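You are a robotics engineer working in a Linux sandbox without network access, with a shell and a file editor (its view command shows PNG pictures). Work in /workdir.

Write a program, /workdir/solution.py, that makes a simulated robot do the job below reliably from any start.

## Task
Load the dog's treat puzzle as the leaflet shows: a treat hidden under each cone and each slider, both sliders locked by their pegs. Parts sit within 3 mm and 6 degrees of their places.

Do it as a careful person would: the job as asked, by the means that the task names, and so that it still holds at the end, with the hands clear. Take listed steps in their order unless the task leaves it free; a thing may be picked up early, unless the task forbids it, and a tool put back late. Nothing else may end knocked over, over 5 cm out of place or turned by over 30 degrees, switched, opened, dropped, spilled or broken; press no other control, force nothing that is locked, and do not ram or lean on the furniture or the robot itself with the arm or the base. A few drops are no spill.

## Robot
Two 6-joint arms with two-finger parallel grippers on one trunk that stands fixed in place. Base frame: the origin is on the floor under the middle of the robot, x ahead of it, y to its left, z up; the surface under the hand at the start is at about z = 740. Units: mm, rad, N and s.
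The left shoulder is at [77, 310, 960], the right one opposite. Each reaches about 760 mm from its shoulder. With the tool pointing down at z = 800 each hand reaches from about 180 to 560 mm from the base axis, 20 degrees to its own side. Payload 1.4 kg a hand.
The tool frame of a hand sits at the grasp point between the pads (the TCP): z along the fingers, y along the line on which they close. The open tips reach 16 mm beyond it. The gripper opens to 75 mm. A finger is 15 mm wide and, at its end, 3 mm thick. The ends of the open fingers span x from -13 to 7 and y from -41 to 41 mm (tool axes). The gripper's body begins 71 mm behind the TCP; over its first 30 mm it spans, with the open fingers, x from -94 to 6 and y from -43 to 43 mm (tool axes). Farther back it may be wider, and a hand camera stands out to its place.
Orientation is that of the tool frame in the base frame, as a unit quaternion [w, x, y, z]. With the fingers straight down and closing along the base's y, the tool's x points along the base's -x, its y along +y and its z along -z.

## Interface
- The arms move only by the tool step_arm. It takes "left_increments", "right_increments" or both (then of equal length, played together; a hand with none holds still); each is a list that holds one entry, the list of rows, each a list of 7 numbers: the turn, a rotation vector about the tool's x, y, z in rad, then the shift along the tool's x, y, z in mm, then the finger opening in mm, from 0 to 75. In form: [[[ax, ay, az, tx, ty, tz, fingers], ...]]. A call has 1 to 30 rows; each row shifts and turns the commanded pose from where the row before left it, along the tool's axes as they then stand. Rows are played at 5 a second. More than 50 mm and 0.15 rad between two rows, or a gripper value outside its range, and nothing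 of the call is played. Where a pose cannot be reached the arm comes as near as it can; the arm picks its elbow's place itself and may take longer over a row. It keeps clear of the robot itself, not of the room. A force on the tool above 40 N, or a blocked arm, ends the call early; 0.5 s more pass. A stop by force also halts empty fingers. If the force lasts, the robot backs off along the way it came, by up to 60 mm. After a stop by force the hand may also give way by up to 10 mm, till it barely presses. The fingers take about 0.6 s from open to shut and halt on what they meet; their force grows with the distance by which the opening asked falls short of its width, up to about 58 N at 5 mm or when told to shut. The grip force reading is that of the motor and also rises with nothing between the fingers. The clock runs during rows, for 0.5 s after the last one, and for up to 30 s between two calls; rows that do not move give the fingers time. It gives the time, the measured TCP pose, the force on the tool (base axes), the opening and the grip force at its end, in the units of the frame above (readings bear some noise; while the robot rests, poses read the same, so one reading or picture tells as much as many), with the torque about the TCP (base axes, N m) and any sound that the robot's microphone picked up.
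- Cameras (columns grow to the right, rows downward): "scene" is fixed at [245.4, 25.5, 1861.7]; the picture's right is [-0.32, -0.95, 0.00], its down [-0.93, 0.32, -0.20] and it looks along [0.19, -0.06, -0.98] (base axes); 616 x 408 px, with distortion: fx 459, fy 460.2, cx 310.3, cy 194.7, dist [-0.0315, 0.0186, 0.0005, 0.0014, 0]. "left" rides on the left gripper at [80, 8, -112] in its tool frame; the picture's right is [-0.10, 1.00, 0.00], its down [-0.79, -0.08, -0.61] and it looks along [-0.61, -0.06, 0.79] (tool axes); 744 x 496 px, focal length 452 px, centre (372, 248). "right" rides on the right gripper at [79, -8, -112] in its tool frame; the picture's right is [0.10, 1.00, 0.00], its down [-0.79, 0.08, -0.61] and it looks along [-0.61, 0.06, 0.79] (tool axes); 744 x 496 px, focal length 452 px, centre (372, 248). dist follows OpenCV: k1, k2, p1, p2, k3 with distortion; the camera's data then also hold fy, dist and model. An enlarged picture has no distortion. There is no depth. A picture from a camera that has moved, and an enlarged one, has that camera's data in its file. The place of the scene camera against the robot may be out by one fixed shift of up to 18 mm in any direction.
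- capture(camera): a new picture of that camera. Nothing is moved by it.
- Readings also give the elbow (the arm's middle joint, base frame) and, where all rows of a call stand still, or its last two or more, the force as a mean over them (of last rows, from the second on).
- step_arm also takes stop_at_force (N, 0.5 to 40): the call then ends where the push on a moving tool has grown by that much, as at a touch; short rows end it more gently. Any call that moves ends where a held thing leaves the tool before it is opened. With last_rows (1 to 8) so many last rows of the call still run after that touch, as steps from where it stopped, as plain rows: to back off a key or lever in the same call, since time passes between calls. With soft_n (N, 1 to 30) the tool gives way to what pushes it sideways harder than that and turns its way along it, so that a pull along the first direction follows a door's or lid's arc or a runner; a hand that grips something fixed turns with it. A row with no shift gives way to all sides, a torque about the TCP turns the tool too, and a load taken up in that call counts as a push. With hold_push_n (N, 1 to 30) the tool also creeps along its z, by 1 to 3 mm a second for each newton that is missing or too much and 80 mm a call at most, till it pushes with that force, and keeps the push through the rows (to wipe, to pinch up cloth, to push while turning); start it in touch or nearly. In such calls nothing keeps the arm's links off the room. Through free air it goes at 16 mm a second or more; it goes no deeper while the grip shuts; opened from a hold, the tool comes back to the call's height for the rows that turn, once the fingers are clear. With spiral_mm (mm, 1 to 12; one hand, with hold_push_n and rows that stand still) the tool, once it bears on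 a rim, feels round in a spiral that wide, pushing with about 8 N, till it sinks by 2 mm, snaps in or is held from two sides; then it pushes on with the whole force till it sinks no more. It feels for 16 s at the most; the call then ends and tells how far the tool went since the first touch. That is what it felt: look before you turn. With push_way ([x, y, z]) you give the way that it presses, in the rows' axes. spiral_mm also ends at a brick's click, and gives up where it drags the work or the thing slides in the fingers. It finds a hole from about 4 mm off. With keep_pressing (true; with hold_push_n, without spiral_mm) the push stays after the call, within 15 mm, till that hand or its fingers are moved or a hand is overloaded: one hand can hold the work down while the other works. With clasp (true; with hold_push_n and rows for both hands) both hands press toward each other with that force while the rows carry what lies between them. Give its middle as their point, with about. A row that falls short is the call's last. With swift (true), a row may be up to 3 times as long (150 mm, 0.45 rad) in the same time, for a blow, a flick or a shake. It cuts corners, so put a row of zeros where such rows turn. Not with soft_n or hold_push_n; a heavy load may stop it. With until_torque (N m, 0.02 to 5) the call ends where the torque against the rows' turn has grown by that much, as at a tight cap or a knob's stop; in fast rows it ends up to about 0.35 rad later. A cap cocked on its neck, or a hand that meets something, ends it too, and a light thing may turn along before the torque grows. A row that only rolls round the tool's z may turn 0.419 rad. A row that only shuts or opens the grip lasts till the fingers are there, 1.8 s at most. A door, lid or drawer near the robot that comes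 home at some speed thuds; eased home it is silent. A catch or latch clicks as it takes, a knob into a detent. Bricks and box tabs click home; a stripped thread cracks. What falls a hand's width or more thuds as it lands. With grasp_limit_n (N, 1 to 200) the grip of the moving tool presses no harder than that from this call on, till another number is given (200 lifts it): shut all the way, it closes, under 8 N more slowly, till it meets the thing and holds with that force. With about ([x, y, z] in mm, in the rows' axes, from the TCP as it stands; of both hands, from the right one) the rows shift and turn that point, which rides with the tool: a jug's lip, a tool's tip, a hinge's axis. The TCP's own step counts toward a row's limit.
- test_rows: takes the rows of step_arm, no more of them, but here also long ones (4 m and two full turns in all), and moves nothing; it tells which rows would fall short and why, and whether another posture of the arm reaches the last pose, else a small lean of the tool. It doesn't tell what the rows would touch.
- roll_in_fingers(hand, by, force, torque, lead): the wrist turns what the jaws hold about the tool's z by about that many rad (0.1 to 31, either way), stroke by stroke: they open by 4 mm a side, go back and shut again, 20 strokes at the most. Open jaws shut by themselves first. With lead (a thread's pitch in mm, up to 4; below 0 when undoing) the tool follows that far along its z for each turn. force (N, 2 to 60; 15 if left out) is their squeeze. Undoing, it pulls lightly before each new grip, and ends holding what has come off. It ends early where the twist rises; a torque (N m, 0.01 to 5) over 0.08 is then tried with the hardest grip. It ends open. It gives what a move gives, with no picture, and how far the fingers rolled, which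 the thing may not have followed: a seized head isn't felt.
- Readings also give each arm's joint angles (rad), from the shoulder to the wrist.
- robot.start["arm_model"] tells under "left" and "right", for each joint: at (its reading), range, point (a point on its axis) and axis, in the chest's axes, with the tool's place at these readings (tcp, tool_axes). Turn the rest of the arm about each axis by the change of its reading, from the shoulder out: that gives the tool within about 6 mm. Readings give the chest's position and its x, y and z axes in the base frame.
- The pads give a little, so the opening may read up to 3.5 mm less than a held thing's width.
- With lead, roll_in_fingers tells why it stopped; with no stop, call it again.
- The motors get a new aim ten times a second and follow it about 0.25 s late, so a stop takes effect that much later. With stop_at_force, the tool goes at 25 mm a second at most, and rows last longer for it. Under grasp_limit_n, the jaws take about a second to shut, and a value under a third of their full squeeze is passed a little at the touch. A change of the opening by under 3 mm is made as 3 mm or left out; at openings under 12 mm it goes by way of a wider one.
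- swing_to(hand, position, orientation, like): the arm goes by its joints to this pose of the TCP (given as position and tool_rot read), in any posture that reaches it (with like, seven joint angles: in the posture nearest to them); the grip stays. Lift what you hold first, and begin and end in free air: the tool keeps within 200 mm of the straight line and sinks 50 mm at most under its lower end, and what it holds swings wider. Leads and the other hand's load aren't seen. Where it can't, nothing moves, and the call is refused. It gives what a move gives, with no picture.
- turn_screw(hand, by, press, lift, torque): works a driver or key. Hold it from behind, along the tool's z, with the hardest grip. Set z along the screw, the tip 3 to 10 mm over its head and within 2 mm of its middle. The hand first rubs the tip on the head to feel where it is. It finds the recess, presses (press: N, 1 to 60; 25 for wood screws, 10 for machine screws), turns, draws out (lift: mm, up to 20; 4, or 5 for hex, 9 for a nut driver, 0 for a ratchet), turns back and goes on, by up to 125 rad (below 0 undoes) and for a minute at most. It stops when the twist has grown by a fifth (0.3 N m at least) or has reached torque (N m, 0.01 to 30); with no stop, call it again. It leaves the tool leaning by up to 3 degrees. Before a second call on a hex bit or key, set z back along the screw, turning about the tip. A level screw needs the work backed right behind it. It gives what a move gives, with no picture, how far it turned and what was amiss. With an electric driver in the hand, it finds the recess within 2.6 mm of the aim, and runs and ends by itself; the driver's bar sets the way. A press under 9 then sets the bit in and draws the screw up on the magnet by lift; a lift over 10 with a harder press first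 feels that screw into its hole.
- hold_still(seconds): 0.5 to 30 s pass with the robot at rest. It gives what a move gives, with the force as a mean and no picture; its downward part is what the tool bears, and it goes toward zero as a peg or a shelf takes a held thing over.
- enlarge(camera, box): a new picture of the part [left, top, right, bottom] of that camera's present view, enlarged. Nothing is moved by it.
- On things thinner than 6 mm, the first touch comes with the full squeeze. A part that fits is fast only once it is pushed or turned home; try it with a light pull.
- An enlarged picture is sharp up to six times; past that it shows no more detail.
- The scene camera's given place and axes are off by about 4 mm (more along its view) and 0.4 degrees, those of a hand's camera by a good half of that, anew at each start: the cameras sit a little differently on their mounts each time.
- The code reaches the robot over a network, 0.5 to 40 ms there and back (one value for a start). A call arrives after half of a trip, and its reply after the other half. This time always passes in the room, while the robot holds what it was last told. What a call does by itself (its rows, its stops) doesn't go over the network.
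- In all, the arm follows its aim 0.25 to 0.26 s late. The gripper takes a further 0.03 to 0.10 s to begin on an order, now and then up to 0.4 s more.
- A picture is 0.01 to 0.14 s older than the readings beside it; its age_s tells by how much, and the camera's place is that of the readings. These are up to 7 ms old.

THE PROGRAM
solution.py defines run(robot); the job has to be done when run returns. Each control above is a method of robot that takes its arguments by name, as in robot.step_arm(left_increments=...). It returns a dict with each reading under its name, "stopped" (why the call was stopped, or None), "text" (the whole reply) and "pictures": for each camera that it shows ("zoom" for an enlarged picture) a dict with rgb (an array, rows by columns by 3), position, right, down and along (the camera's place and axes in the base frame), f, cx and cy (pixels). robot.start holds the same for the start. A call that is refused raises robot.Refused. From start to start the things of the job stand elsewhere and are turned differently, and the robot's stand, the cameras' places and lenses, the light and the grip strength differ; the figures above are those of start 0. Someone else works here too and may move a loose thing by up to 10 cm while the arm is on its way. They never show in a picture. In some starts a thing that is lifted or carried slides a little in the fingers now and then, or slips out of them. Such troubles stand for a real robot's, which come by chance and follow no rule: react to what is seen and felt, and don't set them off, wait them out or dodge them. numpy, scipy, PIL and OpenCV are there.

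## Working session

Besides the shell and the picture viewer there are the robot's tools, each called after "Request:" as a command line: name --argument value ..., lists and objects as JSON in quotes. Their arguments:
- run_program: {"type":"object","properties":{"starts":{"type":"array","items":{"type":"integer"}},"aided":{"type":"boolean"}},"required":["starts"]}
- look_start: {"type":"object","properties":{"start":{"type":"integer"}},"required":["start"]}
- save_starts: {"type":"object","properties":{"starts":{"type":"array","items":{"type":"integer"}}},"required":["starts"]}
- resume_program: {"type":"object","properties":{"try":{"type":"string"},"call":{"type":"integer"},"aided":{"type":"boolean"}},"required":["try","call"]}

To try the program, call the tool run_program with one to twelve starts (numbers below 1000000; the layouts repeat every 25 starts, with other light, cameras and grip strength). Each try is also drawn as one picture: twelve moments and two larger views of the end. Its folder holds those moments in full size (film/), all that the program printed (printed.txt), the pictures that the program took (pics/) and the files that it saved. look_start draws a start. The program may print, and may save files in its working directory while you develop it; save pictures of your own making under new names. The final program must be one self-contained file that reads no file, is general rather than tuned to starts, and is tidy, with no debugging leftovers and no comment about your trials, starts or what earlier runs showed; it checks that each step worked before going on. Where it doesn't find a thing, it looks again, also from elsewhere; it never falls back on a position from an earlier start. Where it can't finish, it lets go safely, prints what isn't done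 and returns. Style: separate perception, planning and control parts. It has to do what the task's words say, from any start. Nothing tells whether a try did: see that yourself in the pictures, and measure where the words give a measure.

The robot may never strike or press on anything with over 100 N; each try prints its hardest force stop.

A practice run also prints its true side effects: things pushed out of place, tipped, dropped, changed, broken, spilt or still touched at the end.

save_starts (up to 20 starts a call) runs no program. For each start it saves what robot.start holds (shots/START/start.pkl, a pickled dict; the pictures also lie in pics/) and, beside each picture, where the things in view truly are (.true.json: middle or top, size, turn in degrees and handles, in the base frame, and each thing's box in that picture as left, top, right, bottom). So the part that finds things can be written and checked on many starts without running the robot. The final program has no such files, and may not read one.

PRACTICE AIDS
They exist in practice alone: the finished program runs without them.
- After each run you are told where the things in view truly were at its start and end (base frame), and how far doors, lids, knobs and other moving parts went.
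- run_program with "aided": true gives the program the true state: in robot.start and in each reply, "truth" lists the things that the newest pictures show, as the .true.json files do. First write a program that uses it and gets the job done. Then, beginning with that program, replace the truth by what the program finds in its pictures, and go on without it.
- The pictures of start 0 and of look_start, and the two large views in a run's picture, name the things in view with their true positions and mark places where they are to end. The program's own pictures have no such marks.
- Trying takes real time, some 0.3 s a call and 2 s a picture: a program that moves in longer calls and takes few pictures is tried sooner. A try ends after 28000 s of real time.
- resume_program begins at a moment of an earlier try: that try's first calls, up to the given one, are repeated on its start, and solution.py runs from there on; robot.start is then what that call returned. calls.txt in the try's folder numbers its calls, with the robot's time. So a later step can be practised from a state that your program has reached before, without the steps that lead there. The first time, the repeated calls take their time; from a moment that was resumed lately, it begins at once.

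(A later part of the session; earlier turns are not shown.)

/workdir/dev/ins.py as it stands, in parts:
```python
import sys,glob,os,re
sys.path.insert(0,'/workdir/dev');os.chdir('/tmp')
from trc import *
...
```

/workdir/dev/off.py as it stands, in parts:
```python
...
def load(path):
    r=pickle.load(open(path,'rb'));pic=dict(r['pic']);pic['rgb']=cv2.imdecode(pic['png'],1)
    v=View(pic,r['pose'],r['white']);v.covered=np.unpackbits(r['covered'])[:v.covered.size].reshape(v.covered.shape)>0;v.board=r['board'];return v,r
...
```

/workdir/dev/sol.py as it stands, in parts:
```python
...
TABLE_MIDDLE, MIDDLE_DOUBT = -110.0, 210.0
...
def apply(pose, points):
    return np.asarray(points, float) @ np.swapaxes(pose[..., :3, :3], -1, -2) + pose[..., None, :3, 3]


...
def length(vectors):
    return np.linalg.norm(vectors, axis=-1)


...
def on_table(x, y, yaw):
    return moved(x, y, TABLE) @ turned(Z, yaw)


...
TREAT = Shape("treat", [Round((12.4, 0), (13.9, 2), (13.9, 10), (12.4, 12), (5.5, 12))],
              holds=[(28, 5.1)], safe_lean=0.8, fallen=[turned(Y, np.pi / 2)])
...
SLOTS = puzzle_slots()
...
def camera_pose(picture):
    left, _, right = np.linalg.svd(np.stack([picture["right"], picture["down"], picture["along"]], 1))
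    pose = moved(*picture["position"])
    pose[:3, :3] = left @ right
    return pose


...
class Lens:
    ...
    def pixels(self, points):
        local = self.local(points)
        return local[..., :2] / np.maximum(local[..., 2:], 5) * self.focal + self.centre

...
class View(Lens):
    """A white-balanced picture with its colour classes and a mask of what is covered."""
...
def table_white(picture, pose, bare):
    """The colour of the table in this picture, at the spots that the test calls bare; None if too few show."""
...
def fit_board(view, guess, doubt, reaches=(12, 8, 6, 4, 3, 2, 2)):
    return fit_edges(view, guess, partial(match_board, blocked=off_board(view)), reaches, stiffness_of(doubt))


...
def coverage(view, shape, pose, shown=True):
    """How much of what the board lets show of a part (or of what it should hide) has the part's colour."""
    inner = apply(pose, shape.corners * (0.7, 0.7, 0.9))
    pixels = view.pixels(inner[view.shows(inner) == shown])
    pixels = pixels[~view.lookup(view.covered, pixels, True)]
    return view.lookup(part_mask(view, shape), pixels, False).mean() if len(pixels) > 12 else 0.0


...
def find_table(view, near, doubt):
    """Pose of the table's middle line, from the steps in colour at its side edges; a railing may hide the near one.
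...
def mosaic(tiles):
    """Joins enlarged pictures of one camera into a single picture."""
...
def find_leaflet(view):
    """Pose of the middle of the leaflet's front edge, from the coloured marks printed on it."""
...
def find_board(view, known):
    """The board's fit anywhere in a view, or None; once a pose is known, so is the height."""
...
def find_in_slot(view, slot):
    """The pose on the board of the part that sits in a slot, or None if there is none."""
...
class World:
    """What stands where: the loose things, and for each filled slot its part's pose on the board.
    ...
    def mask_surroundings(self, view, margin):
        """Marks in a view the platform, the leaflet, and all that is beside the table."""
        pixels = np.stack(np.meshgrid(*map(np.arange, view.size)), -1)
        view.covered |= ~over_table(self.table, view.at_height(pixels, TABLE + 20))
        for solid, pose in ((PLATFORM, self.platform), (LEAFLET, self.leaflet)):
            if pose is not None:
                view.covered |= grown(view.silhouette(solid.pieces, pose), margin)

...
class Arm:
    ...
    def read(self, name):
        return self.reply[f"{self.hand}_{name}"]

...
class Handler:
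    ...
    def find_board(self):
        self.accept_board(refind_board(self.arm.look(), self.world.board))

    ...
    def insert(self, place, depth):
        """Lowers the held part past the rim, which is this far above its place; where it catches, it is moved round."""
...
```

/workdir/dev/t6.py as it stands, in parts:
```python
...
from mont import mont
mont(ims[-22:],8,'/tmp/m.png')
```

View /workdir/runs/067_start24/film.png

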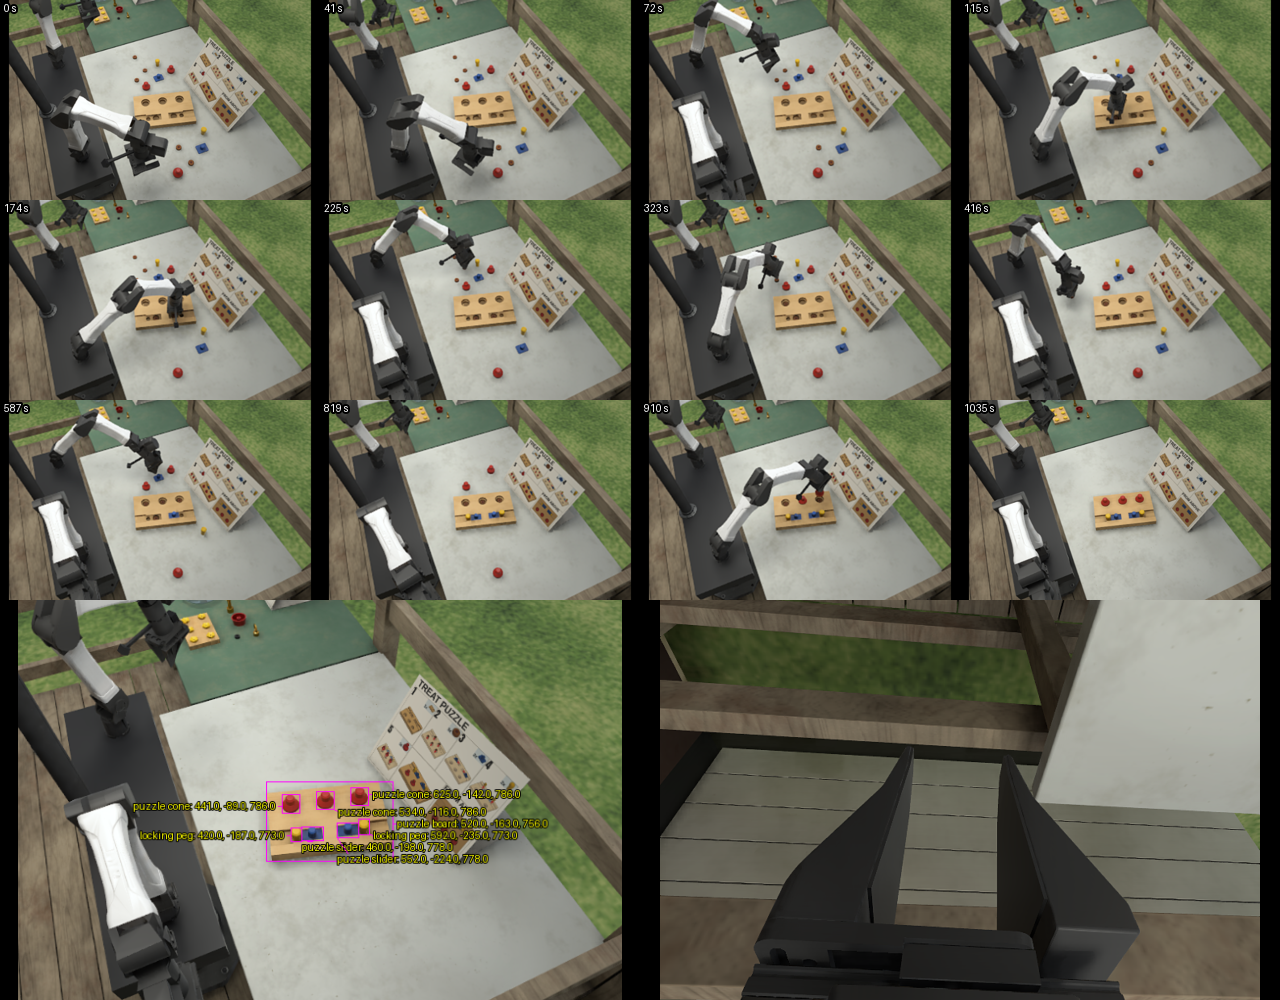

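```bash
cd /workdir/dev; cat ../runs/067_start24/pics/815_zoom.json | tr -d ' \n' | cut -c1-400; echo; cat > /tmp/tr.py <<'EOF'
import sys; sys.path.insert(0,'/workdir/dev')
from sol import *
import glob,json,os
def pic(j):
    d=json.load(open(j));d['rgb']=cv2.imread(j[:-5]+'.png')[...,::-1].copy();return d
tiles=[]
for run in sorted(glob.glob('/workdir/runs/067_*'),key=lambda r:int(r.split('start')[1])):
    J=sorted(glob.glob(run+'/pics/*.json'),key=lambda p:int(os.path.basename(p).split('_')[0]))
    first=pic([j for j in J if 'scene' in j][0]);pose=camera_pose(first)
    white=table_white(first,pose,partial(over_table,on_table(0,TABLE_MIDDLE,0),margin=130))
    S=[j for j in J if 'zoom' in j and json.load(open(j))['position'][2]>1400]
    groups=[]
    for j in S:
        f=json.load(open(j))['f'];n=int(os.path.basename(j).split('_')[0])
        if groups and len(groups[-1][2])<4 and abs(groups[-1][0]/f-1)<0.03 and n==groups[-1][1]+1: groups[-1][1]=n;groups[-1][2].append(j)
        else: groups.append([f,n,[j]])
    v=View(mosaic([pic(j) for j in groups[1][2]]),pose,white);w=World(find_table(View(first,pose,white),TABLE_MIDDLE,MIDDLE_DOUBT));w.leaflet=find_leaflet(v);w.mask_surroundings(v,1)
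    B=find_board(v,None).pose;best=None
    fmax=max(g[0] for g in groups)
    for g in [g for g in groups if g[0]>0.9*fmax][:24]:
        v=View(mosaic([pic(j) for j in g[2]]),pose,white);v.board=fit_board(v,B,[0.002,0.002,0.004,1,1,0.1],(6,4,3,2,2)).pose
        T=[s for s in SLOTS if s.shape is TREAT];c=[coverage(v,TREAT,v.board@s.home) for s in T]
        if min(c)>0.3: best=v
    if best is None: print(run[-9:],'scene camera does not show all five');continue
    o=[]
    for s in T:
        p=find_in_slot(best,s);o.append(None if p is None else round(float(length((p-s.home)[:2,3])),1))
    print(run[-9:],o)
    src=best.pixels(apply(best.board,[(-165,105,25),(165,105,25),(165,-105,25),(-165,-105,25)])).astype(np.float32)
    im=cv2.warpPerspective(np.clip(best.image,0,255).astype(np.uint8),cv2.getPerspectiveTransform(src,np.float32([(0,0),(330,0),(330,210),(0,210)])),(330,210))[...,::-1].copy()
    cv2.putText(im,run.split('start')[1],(4,115),0,0.6,(200,0,200),2);tiles.append(im)
tiles+=[np.zeros_like(tiles[0])]*(-len(tiles)%4)
cv2.imwrite('/tmp/m.png',np.vstack([np.hstack(tiles[i:i+4]) for i in range(0,len(tiles),4)]))
EOF
timeout 570 python3 /tmp/tr.py
```

```text
{"position":[192.2,-867.6,1921.6],"right":[0.9197,-0.3926,0.0],"down":[-0.3149,-0.7379,-0.5969],"along":[0.2343,0.549,-0.8023],"f":3146.6,"cx":146.6,"cy":-43.4,"age_s":0.07}

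7_start24 [1.2, 0.6, 1.6, 1.5, 1.5]
start2012 [1.1, 1.4, 0.8, 2.1, 1.9]
start2013 [2.1, 0.1, 1.3, 1.8, 0.9]
start2014 [0.7, 1.7, 0.4, 0.8, 0.8]
start2015 [1.4, 1.7, 0.8, 0.4, 1.3]
start2016 [1.3, 0.9, 1.0, 0.7, 1.5]
start2017 [1.2, 0.4, 2.1, 2.0, 1.0]
start2018 [0.5, 1.8, 0.1, 0.2, 1.4]
start2019 [1.2, 1.8, 1.1, 0.7, 0.9]
start2020 [0.4, 1.2, 0.6, 1.0, 1.3]
start2022 [1.3, 1.9, 0.7, 1.2, 0.5]
start2023 [0.6, 0.9, 0.6, 0.5, 1.3]
```

View /tmp/m.png

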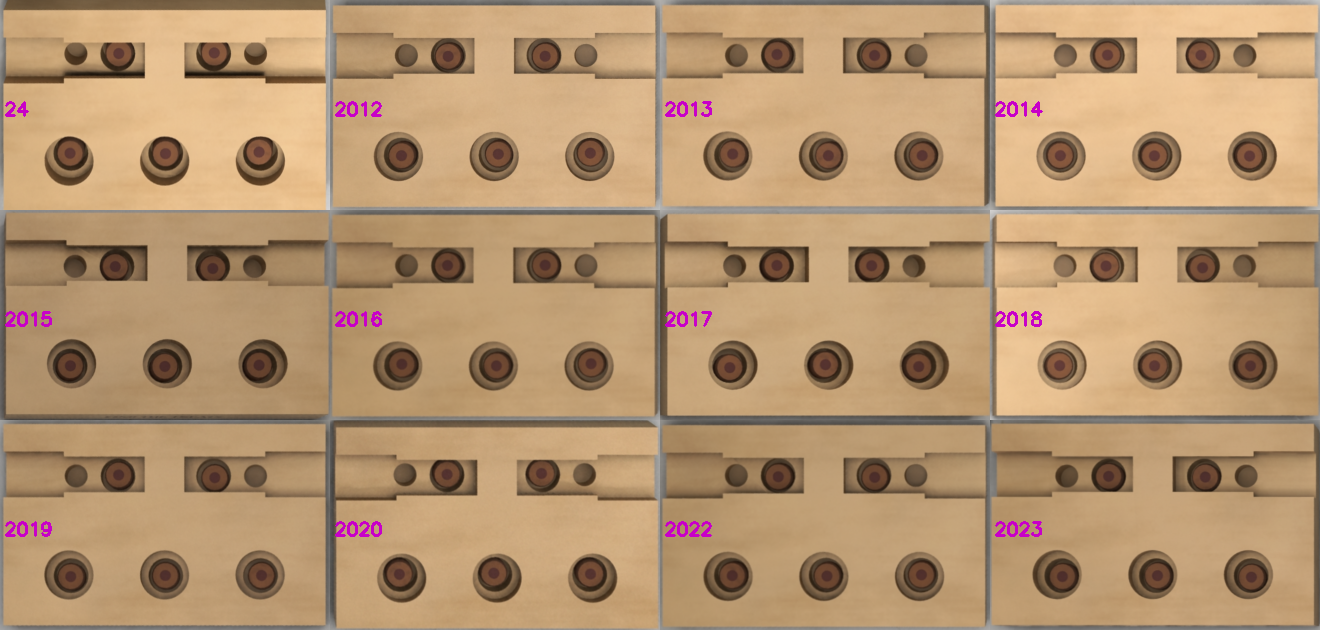

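Request:
run_program --starts '[2000,2001,2002,2003,2004,2005,2006,2007,2008,2010,2011,2021]'

```text
start 2000: the program ran to its end; ended at 907 s after 663 calls; force stops 0; side effects: none; picture: runs/068_start2000/film.png
truly, at the start (base frame, mm): puzzle board middle [509.0, -101.0, 756.0], turned -173.0 degrees; round dog treat middle [400.0, 80.0, 746.0], turned 7.0 degrees; round dog treat middle [316.0, 102.0, 746.0], turned 156.0 degrees; round dog treat middle [504.0, 226.0, 746.0], turned 102.0 degrees; round dog treat middle [436.0, -370.0, 746.0], turned 73.0 degrees; round dog treat middle [370.0, -400.0, 746.0], turned 121.0 degrees; puzzle cone middle [495.0, 86.0, 764.0], turned 66.0 degrees; puzzle cone middle [522.0, 163.0, 764.0], turned -75.0 degrees; puzzle cone middle [530.0, -473.0, 764.0], turned 51.0 degrees; puzzle slider middle [630.0, 67.0, 756.0], turned -99.0 degrees; locking peg middle [594.0, 189.0, 765.0], turned -15.0 degrees; puzzle slider middle [694.0, -287.0, 756.0], turned -8.0 degrees; locking peg middle [569.0, -272.0, 765.0], turned -97.0 degrees
truly, at the end (base frame, mm): puzzle board middle [509.0, -102.0, 756.0], turned -173.0 degrees; round dog treat middle [502.0, -52.0, 754.0], turned 162.0 degrees; round dog treat middle [597.0, -40.0, 754.0], turned 126.0 degrees; puzzle cone middle [597.0, -41.0, 786.0], turned 53.0 degrees; puzzle cone middle [408.0, -63.0, 786.0], turned -48.0 degrees; puzzle cone middle [501.0, -52.0, 786.0], turned 108.0 degrees; puzzle slider middle [563.0, -145.0, 778.0], turned -173.0 degrees; locking peg middle [425.0, -163.0, 773.0], turned 2.0 degrees; puzzle slider middle [468.0, -157.0, 778.0], turned 7.0 degrees; locking peg middle [604.0, -140.0, 773.0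], turned 1.0 degrees
Looking again: the right arm's move ended early (stopped in row 9 (right hand): the held thing left the tool; the commanded pose is now the measured one).
Looking again: the slider is not where it should be.
The puzzle is loaded.

start 2001: the program ran to its end; ended at 1037 s after 663 calls; force stops 0; side effects: none; picture: runs/068_start2001/film.png
truly, at the start (base frame, mm): puzzle board middle [450.0, -116.0, 756.0], turned -17.0 degrees; round dog treat middle [422.0, 118.0, 746.0], turned -89.0 degrees; round dog treat middle [307.0, 76.0, 746.0], turned -29.0 degrees; round dog treat middle [365.0, 141.0, 746.0], turned 57.0 degrees; round dog treat middle [472.0, -309.0, 746.0], turned 81.0 degrees; round dog treat middle [383.0, -357.0, 746.0], turned -41.0 degrees; puzzle cone middle [506.0, 87.0, 764.0], turned -71.0 degrees; puzzle cone middle [499.0, 301.0, 764.0], turned 8.0 degrees; puzzle cone middle [593.0, -464.0, 764.0], turned -143.0 degrees; puzzle slider middle [588.0, 137.0, 756.0], turned -147.0 degrees; locking peg middle [560.0, 218.0, 765.0], turned -100.0 degrees; puzzle slider middle [707.0, -344.0, 756.0], turned -98.0 degrees; locking peg middle [670.0, -271.0, 765.0], turned -29.0 degrees
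truly, at the end (base frame, mm): puzzle board middle [450.0, -116.0, 756.0], turned -17.0 degrees; round dog treat middle [435.0, -164.0, 754.0], turned -47.0 degrees; puzzle cone middle [436.0, -165.0, 786.0], turned -28.0 degrees; puzzle cone middle [346.0, -137.0, 786.0], turned 30.0 degrees; puzzle cone middle [527.0, -192.0, 786.0], turned -60.0 degrees; puzzle slider middle [419.0, -55.0, 778.0], turned 163.0 degrees; locking peg middle [379.0, -43.0, 773.0], turned -107.0 degrees; puzzle slider middle [510.0, -82.0, 778.0], turned -17.0 degrees; locking peg middle [550.0, -95.0, 773.0], turned 53.0 degrees
Looking again: the slider has shifted in the fingers.
Looking again: the left arm's move ended early (stopped in row 6 (left hand): the held thing left the tool; the commanded pose is now the measured one).
The puzzle is loaded.

start 2002: the program ran to its end; ended at 1035 s after 735 calls; force stops 0; side effects: none; picture: runs/068_start2002/film.png
truly, at the start (base frame, mm): puzzle board middle [425.0, -155.0, 756.0], turned -1.0 degrees; round dog treat middle [342.0, -10.0, 746.0], turned -68.0 degrees; round dog treat middle [384.0, 99.0, 746.0], turned 17.0 degrees; round dog treat middle [465.0, 214.0, 746.0], turned -79.0 degrees; round dog treat middle [286.0, -310.0, 746.0], turned -41.0 degrees; round dog treat middle [496.0, -354.0, 746.0], turned -54.0 degrees; puzzle cone middle [485.0, 19.0, 764.0], turned 107.0 degrees; puzzle cone middle [641.0, 115.0, 764.0], turned 65.0 degrees; puzzle cone middle [460.0, -495.0, 764.0], turned 33.0 degrees; puzzle slider middle [718.0, 44.0, 756.0], turned 4.0 degrees; locking peg middle [727.0, 179.0, 765.0], turned -6.0 degrees; puzzle slider middle [646.0, -369.0, 756.0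], turned -48.0 degrees; locking peg middle [552.0, -317.0, 765.0], turned -88.0 degrees
truly, at the end (base frame, mm): puzzle board middle [425.0, -155.0, 756.0], turned -1.0 degrees; puzzle cone middle [424.0, -204.0, 786.0], turned 6.0 degrees; puzzle cone middle [330.0, -202.0, 786.0], turned 13.0 degrees; puzzle cone middle [519.0, -207.0, 786.0], turned -169.0 degrees; puzzle slider middle [379.0, -104.0, 778.0], turned 178.0 degrees; locking peg middle [517.0, -107.0, 773.0], turned -167.0 degrees; puzzle slider middle [474.0, -105.0, 778.0], turned -1.0 degrees; locking peg middle [337.0, -103.0, 773.0], turned -129.0 degrees
Looking again: the treat is not where it should be.
The puzzle is loaded.

start 2003: the program ran to its end; ended at 928 s after 689 calls; force stops 0; side effects: none; picture: runs/068_start2003/film.png
truly, at the start (base frame, mm): puzzle board middle [483.0, -124.0, 756.0], turned -4.0 degrees; round dog treat middle [369.0, 65.0, 746.0], turned 120.0 degrees; round dog treat middle [374.0, 185.0, 746.0], turned -31.0 degrees; round dog treat middle [491.0, 253.0, 746.0], turned 26.0 degrees; round dog treat middle [464.0, -269.0, 746.0], turned -84.0 degrees; round dog treat middle [471.0, -451.0, 746.0], turned 40.0 degrees; puzzle cone middle [536.0, 105.0, 764.0], turned -41.0 degrees; puzzle cone middle [591.0, 253.0, 764.0], turned -149.0 degrees; puzzle cone middle [448.0, -331.0, 764.0], turned -84.0 degrees; puzzle slider middle [639.0, 85.0, 756.0], turned 3.0 degrees; locking peg middle [555.0, 326.0, 765.0], turned 126.0 degrees; puzzle slider middle [678.0, -317.0, 756.0], turned 148.0 degrees; locking peg middle [698.0, -222.0, 765.0], turned -170.0 degrees
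truly, at the end (base frame, mm): puzzle board middle [483.0, -125.0, 756.0], turned -4.0 degrees; puzzle cone middle [575.0, -181.0, 786.0], turned -44.0 degrees; puzzle cone middle [384.0, -168.0, 786.0], turned 158.0 degrees; puzzle cone middle [480.0, -175.0, 786.0], turned -88.0 degrees; puzzle slider middle [438.0, -71.0, 778.0], turned -3.0 degrees; locking peg middle [396.0, -68.0, 773.0], turned 112.0 degrees; puzzle slider middle [534.0, -77.0, 778.0], turned 176.0 degrees; locking peg middle [576.0, -80.0, 773.0], turned -113.0 degrees
The puzzle is loaded.

start 2004: the program ran to its end; ended at 939 s after 729 calls; force stops 0; side effects: none; picture: runs/068_start2004/film.png
truly, at the start (base frame, mm): puzzle board middle [500.0, -183.0, 756.0], turned 175.0 degrees; round dog treat middle [332.0, -33.0, 746.0], turned 88.0 degrees; round dog treat middle [368.0, 47.0, 746.0], turned 174.0 degrees; round dog treat middle [402.0, 227.0, 746.0], turned 110.0 degrees; round dog treat middle [492.0, -354.0, 746.0], turned -71.0 degrees; round dog treat middle [369.0, -443.0, 746.0], turned 9.0 degrees; puzzle cone middle [495.0, 6.0, 764.0], turned -89.0 degrees; puzzle cone middle [615.0, 169.0, 764.0], turned -97.0 degrees; puzzle cone middle [552.0, -574.0, 764.0], turned -116.0 degrees; puzzle slider middle [668.0, 46.0, 756.0], turned 144.0 degrees; locking peg middle [565.0, 100.0, 765.0], turned 9.0 degrees; puzzle slider middle [692.0, -447.0, 756.0], turned -180.0 degrees; locking peg middle [559.0, -391.0, 765.0], turned -18.0 degrees
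truly, at the end (base frame, mm): puzzle board middle [500.0, -183.0, 756.0], turned 175.0 degrees; puzzle cone middle [504.0, -134.0, 786.0], turned -64.0 degrees; puzzle cone middle [410.0, -125.0, 786.0], turned -152.0 degrees; puzzle cone middle [599.0, -142.0, 786.0], turned -71.0 degrees; puzzle slider middle [448.0, -229.0, 778.0], turned -6.0 degrees; locking peg middle [406.0, -226.0, 773.0], turned 34.0 degrees; puzzle slider middle [543.0, -238.0, 778.0], turned 176.0 degrees; locking peg middle [585.0, -241.0, 773.0], turned 17.0 degrees
Looking again: the left arm's move ended early (stopped in row 5 (left hand): the held thing left the tool; the commanded pose is now the measured one).
The puzzle is loaded.

start 2005: the program ran to its end; ended at 876 s after 644 calls; force stops 0; side effects: none; picture: runs/068_start2005/film.png
truly, at the start (base frame, mm): puzzle board middle [419.0, -113.0, 756.0], turned -176.0 degrees; round dog treat middle [347.0, 39.0, 746.0], turned 175.0 degrees; round dog treat middle [431.0, 172.0, 746.0], turned -67.0 degrees; round dog treat middle [477.0, 260.0, 746.0], turned 112.0 degrees; round dog treat middle [352.0, -269.0, 746.0], turned -36.0 degrees; round dog treat middle [470.0, -485.0, 746.0], turned 19.0 degrees; puzzle cone middle [499.0, 123.0, 764.0], turned 133.0 degrees; puzzle cone middle [597.0, 276.0, 764.0], turned -53.0 degrees; puzzle cone middle [634.0, -461.0, 764.0], turned 125.0 degrees; puzzle slider middle [607.0, 109.0, 756.0], turned 84.0 degrees; locking peg middle [706.0, 203.0, 765.0], turned -96.0 degrees; puzzle slider middle [434.0, -274.0, 756.0], turned -16.0 degrees; locking peg middle [594.0, -303.0, 765.0], turned -28.0 degrees
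truly, at the end (base frame, mm): puzzle board middle [419.0, -113.0, 756.0], turned -176.0 degrees; round dog treat middle [512.0, -56.0, 754.0], turned 22.0 degrees; puzzle cone middle [321.0, -69.0, 786.0], turned 178.0 degrees; puzzle cone middle [417.0, -63.0, 786.0], turned -109.0 degrees; puzzle cone middle [511.0, -58.0, 786.0], turned -141.0 degrees; puzzle slider middle [375.0, -167.0, 778.0], turned 4.0 degrees; locking peg middle [333.0, -170.0, 773.0], turned -122.0 degrees; puzzle slider middle [470.0, -159.0, 778.0], turned 4.0 degrees; locking peg middle [513.0, -156.0, 773.0], turned -56.0 degrees
Looking again: the slider has shifted in the fingers.
Looking again: the peg is not where it should be.
The puzzle is loaded.

start 2006: the program ran to its end; ended at 949 s after 690 calls; force stops 0; side effects: none; picture: runs/068_start2006/film.png
truly, at the start (base frame, mm): puzzle board middle [434.0, -164.0, 756.0], turned 155.0 degrees; round dog treat middle [311.0, 63.0, 746.0], turned -94.0 degrees; round dog treat middle [200.0, 61.0, 746.0], turned 158.0 degrees; round dog treat middle [363.0, 208.0, 746.0], turned -177.0 degrees; round dog treat middle [426.0, -365.0, 746.0], turned -74.0 degrees; round dog treat middle [484.0, -492.0, 746.0], turned 159.0 degrees; puzzle cone middle [466.0, 64.0, 764.0], turned 102.0 degrees; puzzle cone middle [459.0, 175.0, 764.0], turned 106.0 degrees; puzzle cone middle [600.0, -481.0, 764.0], turned 129.0 degrees; puzzle slider middle [612.0, 57.0, 756.0], turned -55.0 degrees; locking peg middle [609.0, 220.0, 765.0], turned 76.0 degrees; puzzle slider middle [604.0, -381.0, 756.0], turned 73.0 degrees; locking peg middle [502.0, -371.0, 765.0], turned -171.0 degrees
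truly, at the end (base frame, mm): puzzle board middle [434.0, -164.0, 756.0], turned 155.0 degrees; round dog treat middle [541.0, -158.0, 754.0], turned -180.0 degrees; round dog treat middle [455.0, -118.0, 754.0], turned -130.0 degrees; puzzle cone middle [455.0, -117.0, 786.0], turned 16.0 degrees; puzzle cone middle [368.0, -78.0, 786.0], turned 131.0 degrees; puzzle cone middle [542.0, -158.0, 786.0], turned 104.0 degrees; puzzle slider middle [369.0, -190.0, 778.0], turned -25.0 degrees; locking peg middle [331.0, -171.0, 773.0], turned 61.0 degrees; puzzle slider middle [456.0, -229.0, 778.0], turned -25.0 degrees; locking peg middle [494.0, -247.0, 773.0], turned 172.0 degrees; flower block middle [365.0, 815.0, 749.0], turned -90.0 degrees
Looking again: the right arm's move ended early (stopped in row 6 (right hand): the held thing left the tool; the commanded pose is now the measured one).
Looking again: the slider has shifted in the fingers.
The puzzle is loaded.

start 2007: the program ran to its end; ended at 804 s after 588 calls; force stops 0; side effects: none; picture: runs/068_start2007/film.png
truly, at the start (base frame, mm): puzzle board middle [482.0, -205.0, 756.0], turned 169.0 degrees; round dog treat middle [419.0, 22.0, 746.0], turned -39.0 degrees; round dog treat middle [349.0, 51.0, 746.0], turned -110.0 degrees; round dog treat middle [437.0, 208.0, 746.0], turned -31.0 degrees; round dog treat middle [387.0, -422.0, 746.0], turned -109.0 degrees; round dog treat middle [525.0, -476.0, 746.0], turned -103.0 degrees; puzzle cone middle [492.0, -28.0, 764.0], turned -65.0 degrees; puzzle cone middle [583.0, 126.0, 764.0], turned 171.0 degrees; puzzle cone middle [671.0, -555.0, 764.0], turned 73.0 degrees; puzzle slider middle [620.0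, -20.0, 756.0], turned 7.0 degrees; locking peg middle [654.0, 124.0, 765.0], turned -2.0 degrees; puzzle slider middle [611.0, -463.0, 756.0], turned -136.0 degrees; locking peg middle [557.0, -375.0, 765.0], turned -89.0 degrees; flower block middle [365.0, 765.0, 749.0], turned -90.0 degrees
truly, at the end (base frame, mm): puzzle board middle [482.0, -205.0, 756.0], turned 169.0 degrees; puzzle cone middle [491.0, -156.0, 786.0], turned -56.0 degrees; puzzle cone middle [398.0, -138.0, 786.0], turned 149.0 degrees; puzzle cone middle [585.0, -175.0, 786.0], turned 52.0 degrees; puzzle slider middle [519.0, -263.0, 778.0], turned -11.0 degrees; locking peg middle [384.0, -237.0, 773.0], turned -26.0 degrees; puzzle slider middle [425.0, -246.0, 778.0], turned 170.0 degrees; locking peg middle [560.0, -271.0, 773.0], turned -50.0 degrees
Looking again: the treat is not where it should be.
Looking again: the slider has shifted in the fingers.
The puzzle is loaded.

start 2008: the program ran to its end; ended at 774 s after 597 calls; force stops 0; side effects: none; picture: runs/068_start2008/film.png
truly, at the start (base frame, mm): puzzle board middle [535.0, -9.0, 756.0], turned -94.0 degrees; round dog treat middle [308.0, 106.0, 746.0], turned 133.0 degrees; round dog treat middle [292.0, 202.0, 746.0], turned 90.0 degrees; round dog treat middle [364.0, 341.0, 746.0], turned -22.0 degrees; round dog treat middle [422.0, -211.0, 746.0], turned 154.0 degrees; round dog treat middle [338.0, -261.0, 746.0], turned -49.0 degrees; puzzle cone middle [377.0, 228.0, 764.0], turned 18.0 degrees; puzzle cone middle [550.0, 293.0, 764.0], turned -60.0 degrees; puzzle cone middle [453.0, -353.0, 764.0], turned -99.0 degrees; puzzle slider middle [697.0, 221.0, 756.0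], turned 107.0 degrees; locking peg middle [651.0, 307.0, 765.0], turned -162.0 degrees; puzzle slider middle [612.0, -245.0, 756.0], turned 50.0 degrees; locking peg middle [526.0, -289.0, 765.0], turned -132.0 degrees
truly, at the end (base frame, mm): puzzle board middle [535.0, -9.0, 756.0], turned -94.0 degrees; puzzle cone middle [491.0, 90.0, 786.0], turned -67.0 degrees; puzzle cone middle [484.0, -5.0, 786.0], turned -105.0 degrees; puzzle cone middle [479.0, -100.0, 786.0], turned -103.0 degrees; puzzle slider middle [588.0, 35.0, 778.0], turned 86.0 degrees; locking peg middle [592.0, 77.0, 773.0], turned 154.0 degrees; puzzle slider middle [581.0, -61.0, 778.0], turned 88.0 degrees; locking peg middle [579.0, -102.0, 773.0], turned -86.0 degrees
The puzzle is loaded.

start 2010: the program ran to its end; ended at 959 s after 727 calls; force stops 0; side effects: none; picture: runs/068_start2010/film.png
truly, at the start (base frame, mm): puzzle board middle [619.0, -71.0, 756.0], turned -91.0 degrees; round dog treat middle [432.0, 181.0, 746.0], turned -31.0 degrees; round dog treat middle [596.0, 315.0, 746.0], turned -59.0 degrees; round dog treat middle [488.0, 220.0, 746.0], turned 74.0 degrees; round dog treat middle [364.0, -207.0, 746.0], turned -64.0 degrees; round dog treat middle [336.0, -288.0, 746.0], turned -171.0 degrees; puzzle cone middle [461.0, 76.0, 764.0], turned 52.0 degrees; puzzle cone middle [552.0, 220.0, 764.0], turned -75.0 degrees; puzzle cone middle [633.0, -306.0, 764.0], turned -9.0 degrees; puzzle slider middle [565.0, 141.0, 756.0], turned 0.0 degrees; locking peg middle [739.0, 220.0, 765.0], turned 104.0 degrees; puzzle slider middle [730.0, -334.0, 756.0], turned -94.0 degrees; locking peg middle [506.0, -321.0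, 765.0], turned -73.0 degrees
truly, at the end (base frame, mm): puzzle board middle [619.0, -71.0, 756.0], turned -91.0 degrees; round dog treat middle [571.0, -71.0, 754.0], turned 14.0 degrees; puzzle cone middle [568.0, -165.0, 786.0], turned 41.0 degrees; puzzle cone middle [571.0, 26.0, 786.0], turned -27.0 degrees; puzzle cone middle [569.0, -70.0, 786.0], turned 19.0 degrees; puzzle slider middle [670.0, -24.0, 778.0], turned 88.0 degrees; locking peg middle [672.0, 18.0, 773.0], turned 73.0 degrees; puzzle slider middle [669.0, -119.0, 778.0], turned -91.0 degrees; locking peg middle [668.0, -161.0, 773.0], turned -124.0 degrees
Looking again: the left arm does not reach there.
Looking again: the treat under slider 1 is out of reach.
Looking again: the treat under slider 1 is out of reach.
Looking again: the treat under slider 1 is out of reach.
Looking again: the treat under slider 1 is out of reach.
Looking again: the cone has shifted in the fingers.
The puzzle is loaded.

start 2011: the program ran to its end; ended at 850 s after 633 calls; force stops 0; side effects: none; picture: runs/068_start2011/film.png
truly, at the start (base frame, mm): puzzle board middle [468.0, -167.0, 756.0], turned 180.0 degrees; round dog treat middle [347.0, 42.0, 746.0], turned 41.0 degrees; round dog treat middle [392.0, 127.0, 746.0], turned -79.0 degrees; round dog treat middle [325.0, 139.0, 746.0], turned 168.0 degrees; round dog treat middle [246.0, -204.0, 746.0], turned -145.0 degrees; round dog treat middle [372.0, -310.0, 746.0], turned -96.0 degrees; puzzle cone middle [476.0, 43.0, 764.0], turned -63.0 degrees; puzzle cone middle [499.0, 198.0, 764.0], turned 157.0 degrees; puzzle cone middle [440.0, -594.0, 764.0], turned -146.0 degrees; puzzle slider middle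 [560.0, 62.0, 756.0], turned 31.0 degrees; locking peg middle [650.0, 116.0, 765.0], turned -116.0 degrees; puzzle slider middle [640.0, -323.0, 756.0], turned -157.0 degrees; locking peg middle [538.0, -314.0, 765.0], turned -69.0 degrees
truly, at the end (base frame, mm): puzzle board middle [467.0, -167.0, 756.0], turned 180.0 degrees; round dog treat middle [564.0, -118.0, 754.0], turned -109.0 degrees; puzzle cone middle [562.0, -118.0, 786.0], turned -63.0 degrees; puzzle cone middle [372.0, -116.0, 786.0], turned 97.0 degrees; puzzle cone middle [467.0, -117.0, 786.0], turned -117.0 degrees; puzzle slider middle [420.0, -218.0, 778.0], turned 0.0 degrees; locking peg middle [378.0, -217.0, 773.0], turned -147.0 degrees; puzzle slider middle [516.0, -217.0, 778.0], turned -179.0 degrees; locking peg middle [558.0, -217.0, 773.0], turned 11.0 degrees; flower block middle [365.0, 815.0, 749.0], turned -90.0 degrees
The puzzle is loaded.

start 2021: the program ran to its end; ended at 968 s after 651 calls; force stops 0; side effects: none; picture: runs/068_start2021/film.png
truly, at the start (base frame, mm): puzzle board middle [433.0, -73.0, 756.0], turned 11.0 degrees; round dog treat middle [480.0, 178.0, 746.0], turned 107.0 degrees; round dog treat middle [362.0, 227.0, 746.0], turned 45.0 degrees; round dog treat middle [374.0, 344.0, 746.0], turned 42.0 degrees; round dog treat middle [410.0, -312.0, 746.0], turned 29.0 degrees; round dog treat middle [298.0, -337.0, 746.0], turned -105.0 degrees; puzzle cone middle [454.0, 112.0, 764.0], turned -77.0 degrees; puzzle cone middle [446.0, 277.0, 764.0], turned -152.0 degrees; puzzle cone middle [673.0, -445.0, 764.0], turned 143.0 degrees; puzzle slider middle [642.0, 157.0, 756.0], turned 12.0 degrees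; locking peg middle [552.0, 205.0, 765.0], turned 93.0 degrees; puzzle slider middle [607.0, -289.0, 756.0], turned -75.0 degrees; locking peg middle [513.0, -286.0, 765.0], turned -119.0 degrees
truly, at the end (base frame, mm): puzzle board middle [433.0, -72.0, 756.0], turned 11.0 degrees; round dog treat middle [535.0, -104.0, 754.0], turned -20.0 degrees; puzzle cone middle [349.0, -139.0, 786.0], turned -136.0 degrees; puzzle cone middle [442.0, -122.0, 786.0], turned 109.0 degrees; puzzle cone middle [536.0, -104.0, 786.0], turned -167.0 degrees; puzzle slider middle [470.0, -14.0, 778.0], turned 11.0 degrees; locking peg middle [512.0, -6.0, 773.0], turned 64.0 degrees; puzzle slider middle [377.0, -33.0, 778.0], turned 11.0 degrees; locking peg middle [335.0, -41.0, 773.0], turned -108.0 degrees
The puzzle is loaded.
```

```bash
cd /workdir/dev; cmp sol.py ../solution.py && cp sol.py final_068.py; python3 - <<'EOF'
s=open('/tmp/chk.py').read()
a=s.index('E={');b=s.index('H=[')
E='''E={2000:((509,-102,-173),[(597,-41),(408,-63),(501,-52)],[(563,-145,-173),(468,-157,7)],[(425,-163),(604,-140)],[(502,-52),(597,-40)]),
2001:((450,-116,-17),[(436,-165),(346,-137),(527,-192)],[(419,-55,163),(510,-82,-17)],[(379,-43),(550,-95)],[(435,-164)]),
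2002:((425,-155,-1),[(424,-204),(330,-202),(519,-207)],[(379,-104,178),(474,-105,-1)],[(517,-107),(337,-103)],[]),
2003:((483,-125,-4),[(575,-181),(384,-168),(480,-175)],[(438,-71,-3),(534,-77,176)],[(396,-68),(576,-80)],[]),
2004:((500,-183,175),[(504,-134),(410,-125),(599,-142)],[(448,-229,-6),(543,-238,176)],[(406,-226),(585,-241)],[]),
2005:((419,-113,-176),[(321,-69),(417,-63),(511,-58)],[(375,-167,4),(470,-159,4)],[(333,-170),(513,-156)],[(512,-56)]),
2006:((434,-164,155),[(455,-117),(368,-78),(542,-158)],[(369,-190,-25),(456,-229,-25)],[(331,-171),(494,-247)],[(541,-158),(455,-118)]),
2007:((482,-205,169),[(491,-156),(398,-138),(585,-175)],[(519,-263,-11),(425,-246,170)],[(384,-237),(560,-271)],[]),
2008:((535,-9,-94),[(491,90),(484,-5),(479,-100)],[(588,35,86),(581,-61,88)],[(592,77),(579,-102)],[]),
2010:((619,-71,-91),[(568,-165),(571,26),(569,-70)],[(670,-24,88),(669,-119,-91)],[(672,18),(668,-161)],[(571,-71)]),
2011:((467,-167,180),[(562,-118),(372,-116),(467,-117)],[(420,-218,0),(516,-217,-179)],[(378,-217),(558,-217)],[(564,-118)]),
2021:((433,-72,11),[(349,-139),(442,-122),(536,-104)],[(470,-14,11),(377,-33,11)],[(512,-6),(335,-41)],[(535,-104)])}
'''
exec(s[:a]+E+s[b:])
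EOF
sed -i 's#runs/067_\*#runs/068_*#' /tmp/tr.py; timeout 560 python3 /tmp/tr.py
```

```text
2000 cones [0.3, 1.1, 1.9] sliders [0.8, 0.7] turn [0, 0] pegs [0.9, 0.8] treat [1.0, 0.8]
2001 cones [1.3, 1.8, 0.9] sliders [0.9, 0.6] turn [0, 0] pegs [1.2, 0.8] treat [0.4]
2002 cones [1.0, 1.6, 0.4] sliders [1.1, 0.9] turn [-1, 0] pegs [1.2, 1.2] treat []
2003 cones [0.9, 0.8, 0.5] sliders [1.0, 1.5] turn [1, 0] pegs [1.1, 1.4] treat []
2004 cones [0.9, 0.3, 0.5] sliders [0.4, 1.1] turn [-1, 1] pegs [1.0, 0.5] treat []
2005 cones [0.8, 1.5, 1.7] sliders [0.9, 0.6] turn [0, 0] pegs [0.9, 0.9] treat [1.8]
2006 cones [1.7, 1.2, 1.1] sliders [1.0, 0.7] turn [0, 0] pegs [0.4, 0.6] treat [0.9, 0.7]
2007 cones [0.5, 0.4, 1.0] sliders [0.6, 1.1] turn [0, 1] pegs [0.1, 0.8] treat []
2008 cones [1.1, 1.2, 0.6] sliders [0.5, 0.8] turn [0, 2] pegs [0.9, 0.5] treat []
2010 cones [0.7, 1.2, 0.1] sliders [0.2, 1.2] turn [-1, 0] pegs [1.4, 1.0] treat [2.2]
2011 cones [1.0, 1.0, 0.0] sliders [1.4, 1.0] turn [0, 1] pegs [1.0, 1.0] treat [2.2]
2021 cones [0.4, 1.1, 1.1] sliders [0.6, 1.1] turn [0, 0] pegs [0.3, 0.9] treat [1.3]
start2000 [2.1, 1.2, 0.1, 0.2, 1.5]
start2001 [0.9, 0.4, 0.2, 0.8, 0.6]
start2002 [1.5, 0.2, 0.7, 0.8, 1.1]
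start2003 [1.2, 1.1, 1.0, 0.7, 1.2]
start2004 [1.1, 0.1, 0.8, 1.3, 0.5]
start2005 [1.3, 0.4, 1.6, 1.6, 1.0]
start2006 [1.1, 1.4, 0.5, 0.9, 0.5]
start2007 [1.6, 0.9, 1.2, 0.9, 0.6]
start2008 [0.8, 1.1, 0.6, 1.5, 0.4]
start2010 [2.9, 1.8, 2.0, 2.0, 1.5]
start2011 [0.9, 0.6, 0.7, 0.6, 2.0]
start2021 [0.5, 0.7, 0.5, 0.6, 0.5]
```

View /tmp/m.png

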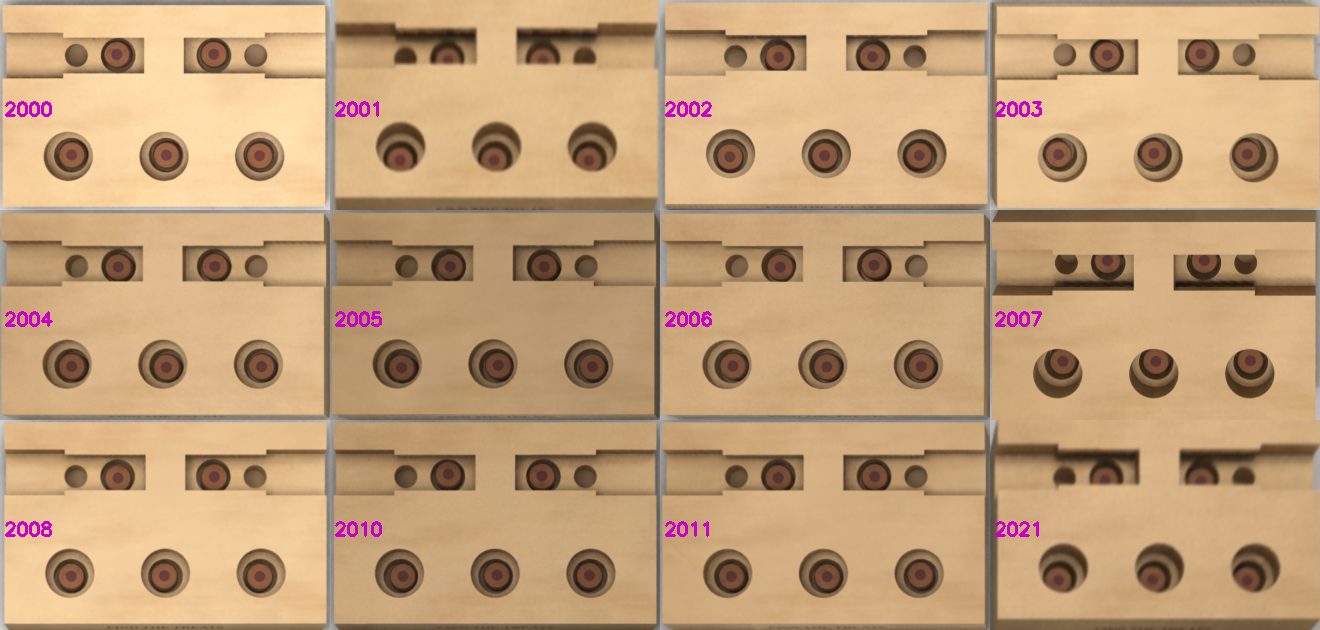

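```bash
cd /workdir && cmp solution.py dev/final_068.py && echo "identical to evaluated build" && wc -l solution.py && python3 -m py_compile solution.py && echo compiles && echo "--- imports" && grep -nE '^(import|from) ' solution.py && echo "--- file access / truth / debug leftovers" && grep -nE '\bopen\(|pickle|np\.load|np\.save|imread|imwrite|truth|\.save\(|TODO|DEBUG|debug' solution.py; echo "--- mentions of trials/starts"; grep -niE '\b(trial|start [0-9]+|run [0-9]{2,}|earlier run|layout [0-9]+)\b' solution.py; echo "--- prints"; grep -n 'print(' solution.py; echo '--- head'; sed -n 1,40p solution.py
```

```text
identical to evaluated build
2492 solution.py
compiles
--- imports
6:import copy
7:import itertools
8:from collections import Counter
9:from contextlib import suppress
10:from dataclasses import dataclass
11:from functools import partial
13:import cv2
14:import numpy as np
15:from scipy.ndimage import binary_fill_holes
16:from scipy.optimize import least_squares, linear_sum_assignment
17:from scipy.spatial import ConvexHull
18:from scipy.spatial.transform import Rotation
--- file access / truth / debug leftovers
--- mentions of trials/starts
--- prints
2473:                print(f"Looking again: {setback}.")
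2488:        print("Not done: " + "; ".join(undone) + "." if undone else "The puzzle is loaded.")
--- head
"""Loads the treat puzzle in the leaflet's order: treats, sliders, pegs, cones.

The file has five parts: geometry, models, perception, planning and control.
Lengths are in mm, angles in rad, and poses are 4 x 4 matrices.
"""
import copy
import itertools
from collections import Counter
from contextlib import suppress
from dataclasses import dataclass
from functools import partial

import cv2
import numpy as np
from scipy.ndimage import binary_fill_holes
from scipy.optimize import least_squares, linear_sum_assignment
from scipy.spatial import ConvexHull
from scipy.spatial.transform import Rotation

TABLE = 740.0
TABLE_NEAR, TABLE_FAR, TABLE_HALF_WIDTH = 130.0, 840.0, 590.0
TABLE_MIDDLE, MIDDLE_DOUBT = -110.0, 210.0
SIDE = {"left": 1, "right": -1}
X, Y, Z = 0, 1, 2
UP = np.array([0.0, 0.0, 1.0])


class Setback(Exception):
    """A step did not go as planned; the scene has to be looked at again."""


class Slip(Setback):
    """The held part has shifted in the fingers, and its new pose is known."""


# ---------------------------------------------------------------- geometry

def turned(axis, angle):
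    angle = np.asarray(angle, float)
    i, j = (axis + 1) % 3, (axis + 2) % 3
```

```bash
cd /workdir && ls -d */ && ls -dt */* 2>/dev/null | head -30
```

```text
__pycache__/
dev/
pics/
runs/
shots/
start0/
__pycache__/solution.cpython-313.pyc
dev/final_068.py
runs/068_start2010
runs/068_start2002
runs/068_start2006
runs/068_start2001
runs/068_start2003
runs/068_start2004
runs/068_start2000
runs/068_start2021
runs/068_start2011
runs/068_start2005
runs/068_start2007
runs/068_start2008
runs/067_start2019
runs/067_start24
runs/067_start2014
runs/067_start2023
runs/067_start2020
runs/067_start2013
runs/067_start2017
runs/067_start2016
runs/067_start2018
runs/067_start2012
runs/067_start2022
runs/067_start2015
dev/sol.py
dev/final_067.py
dev/src
runs/066_start1004
```

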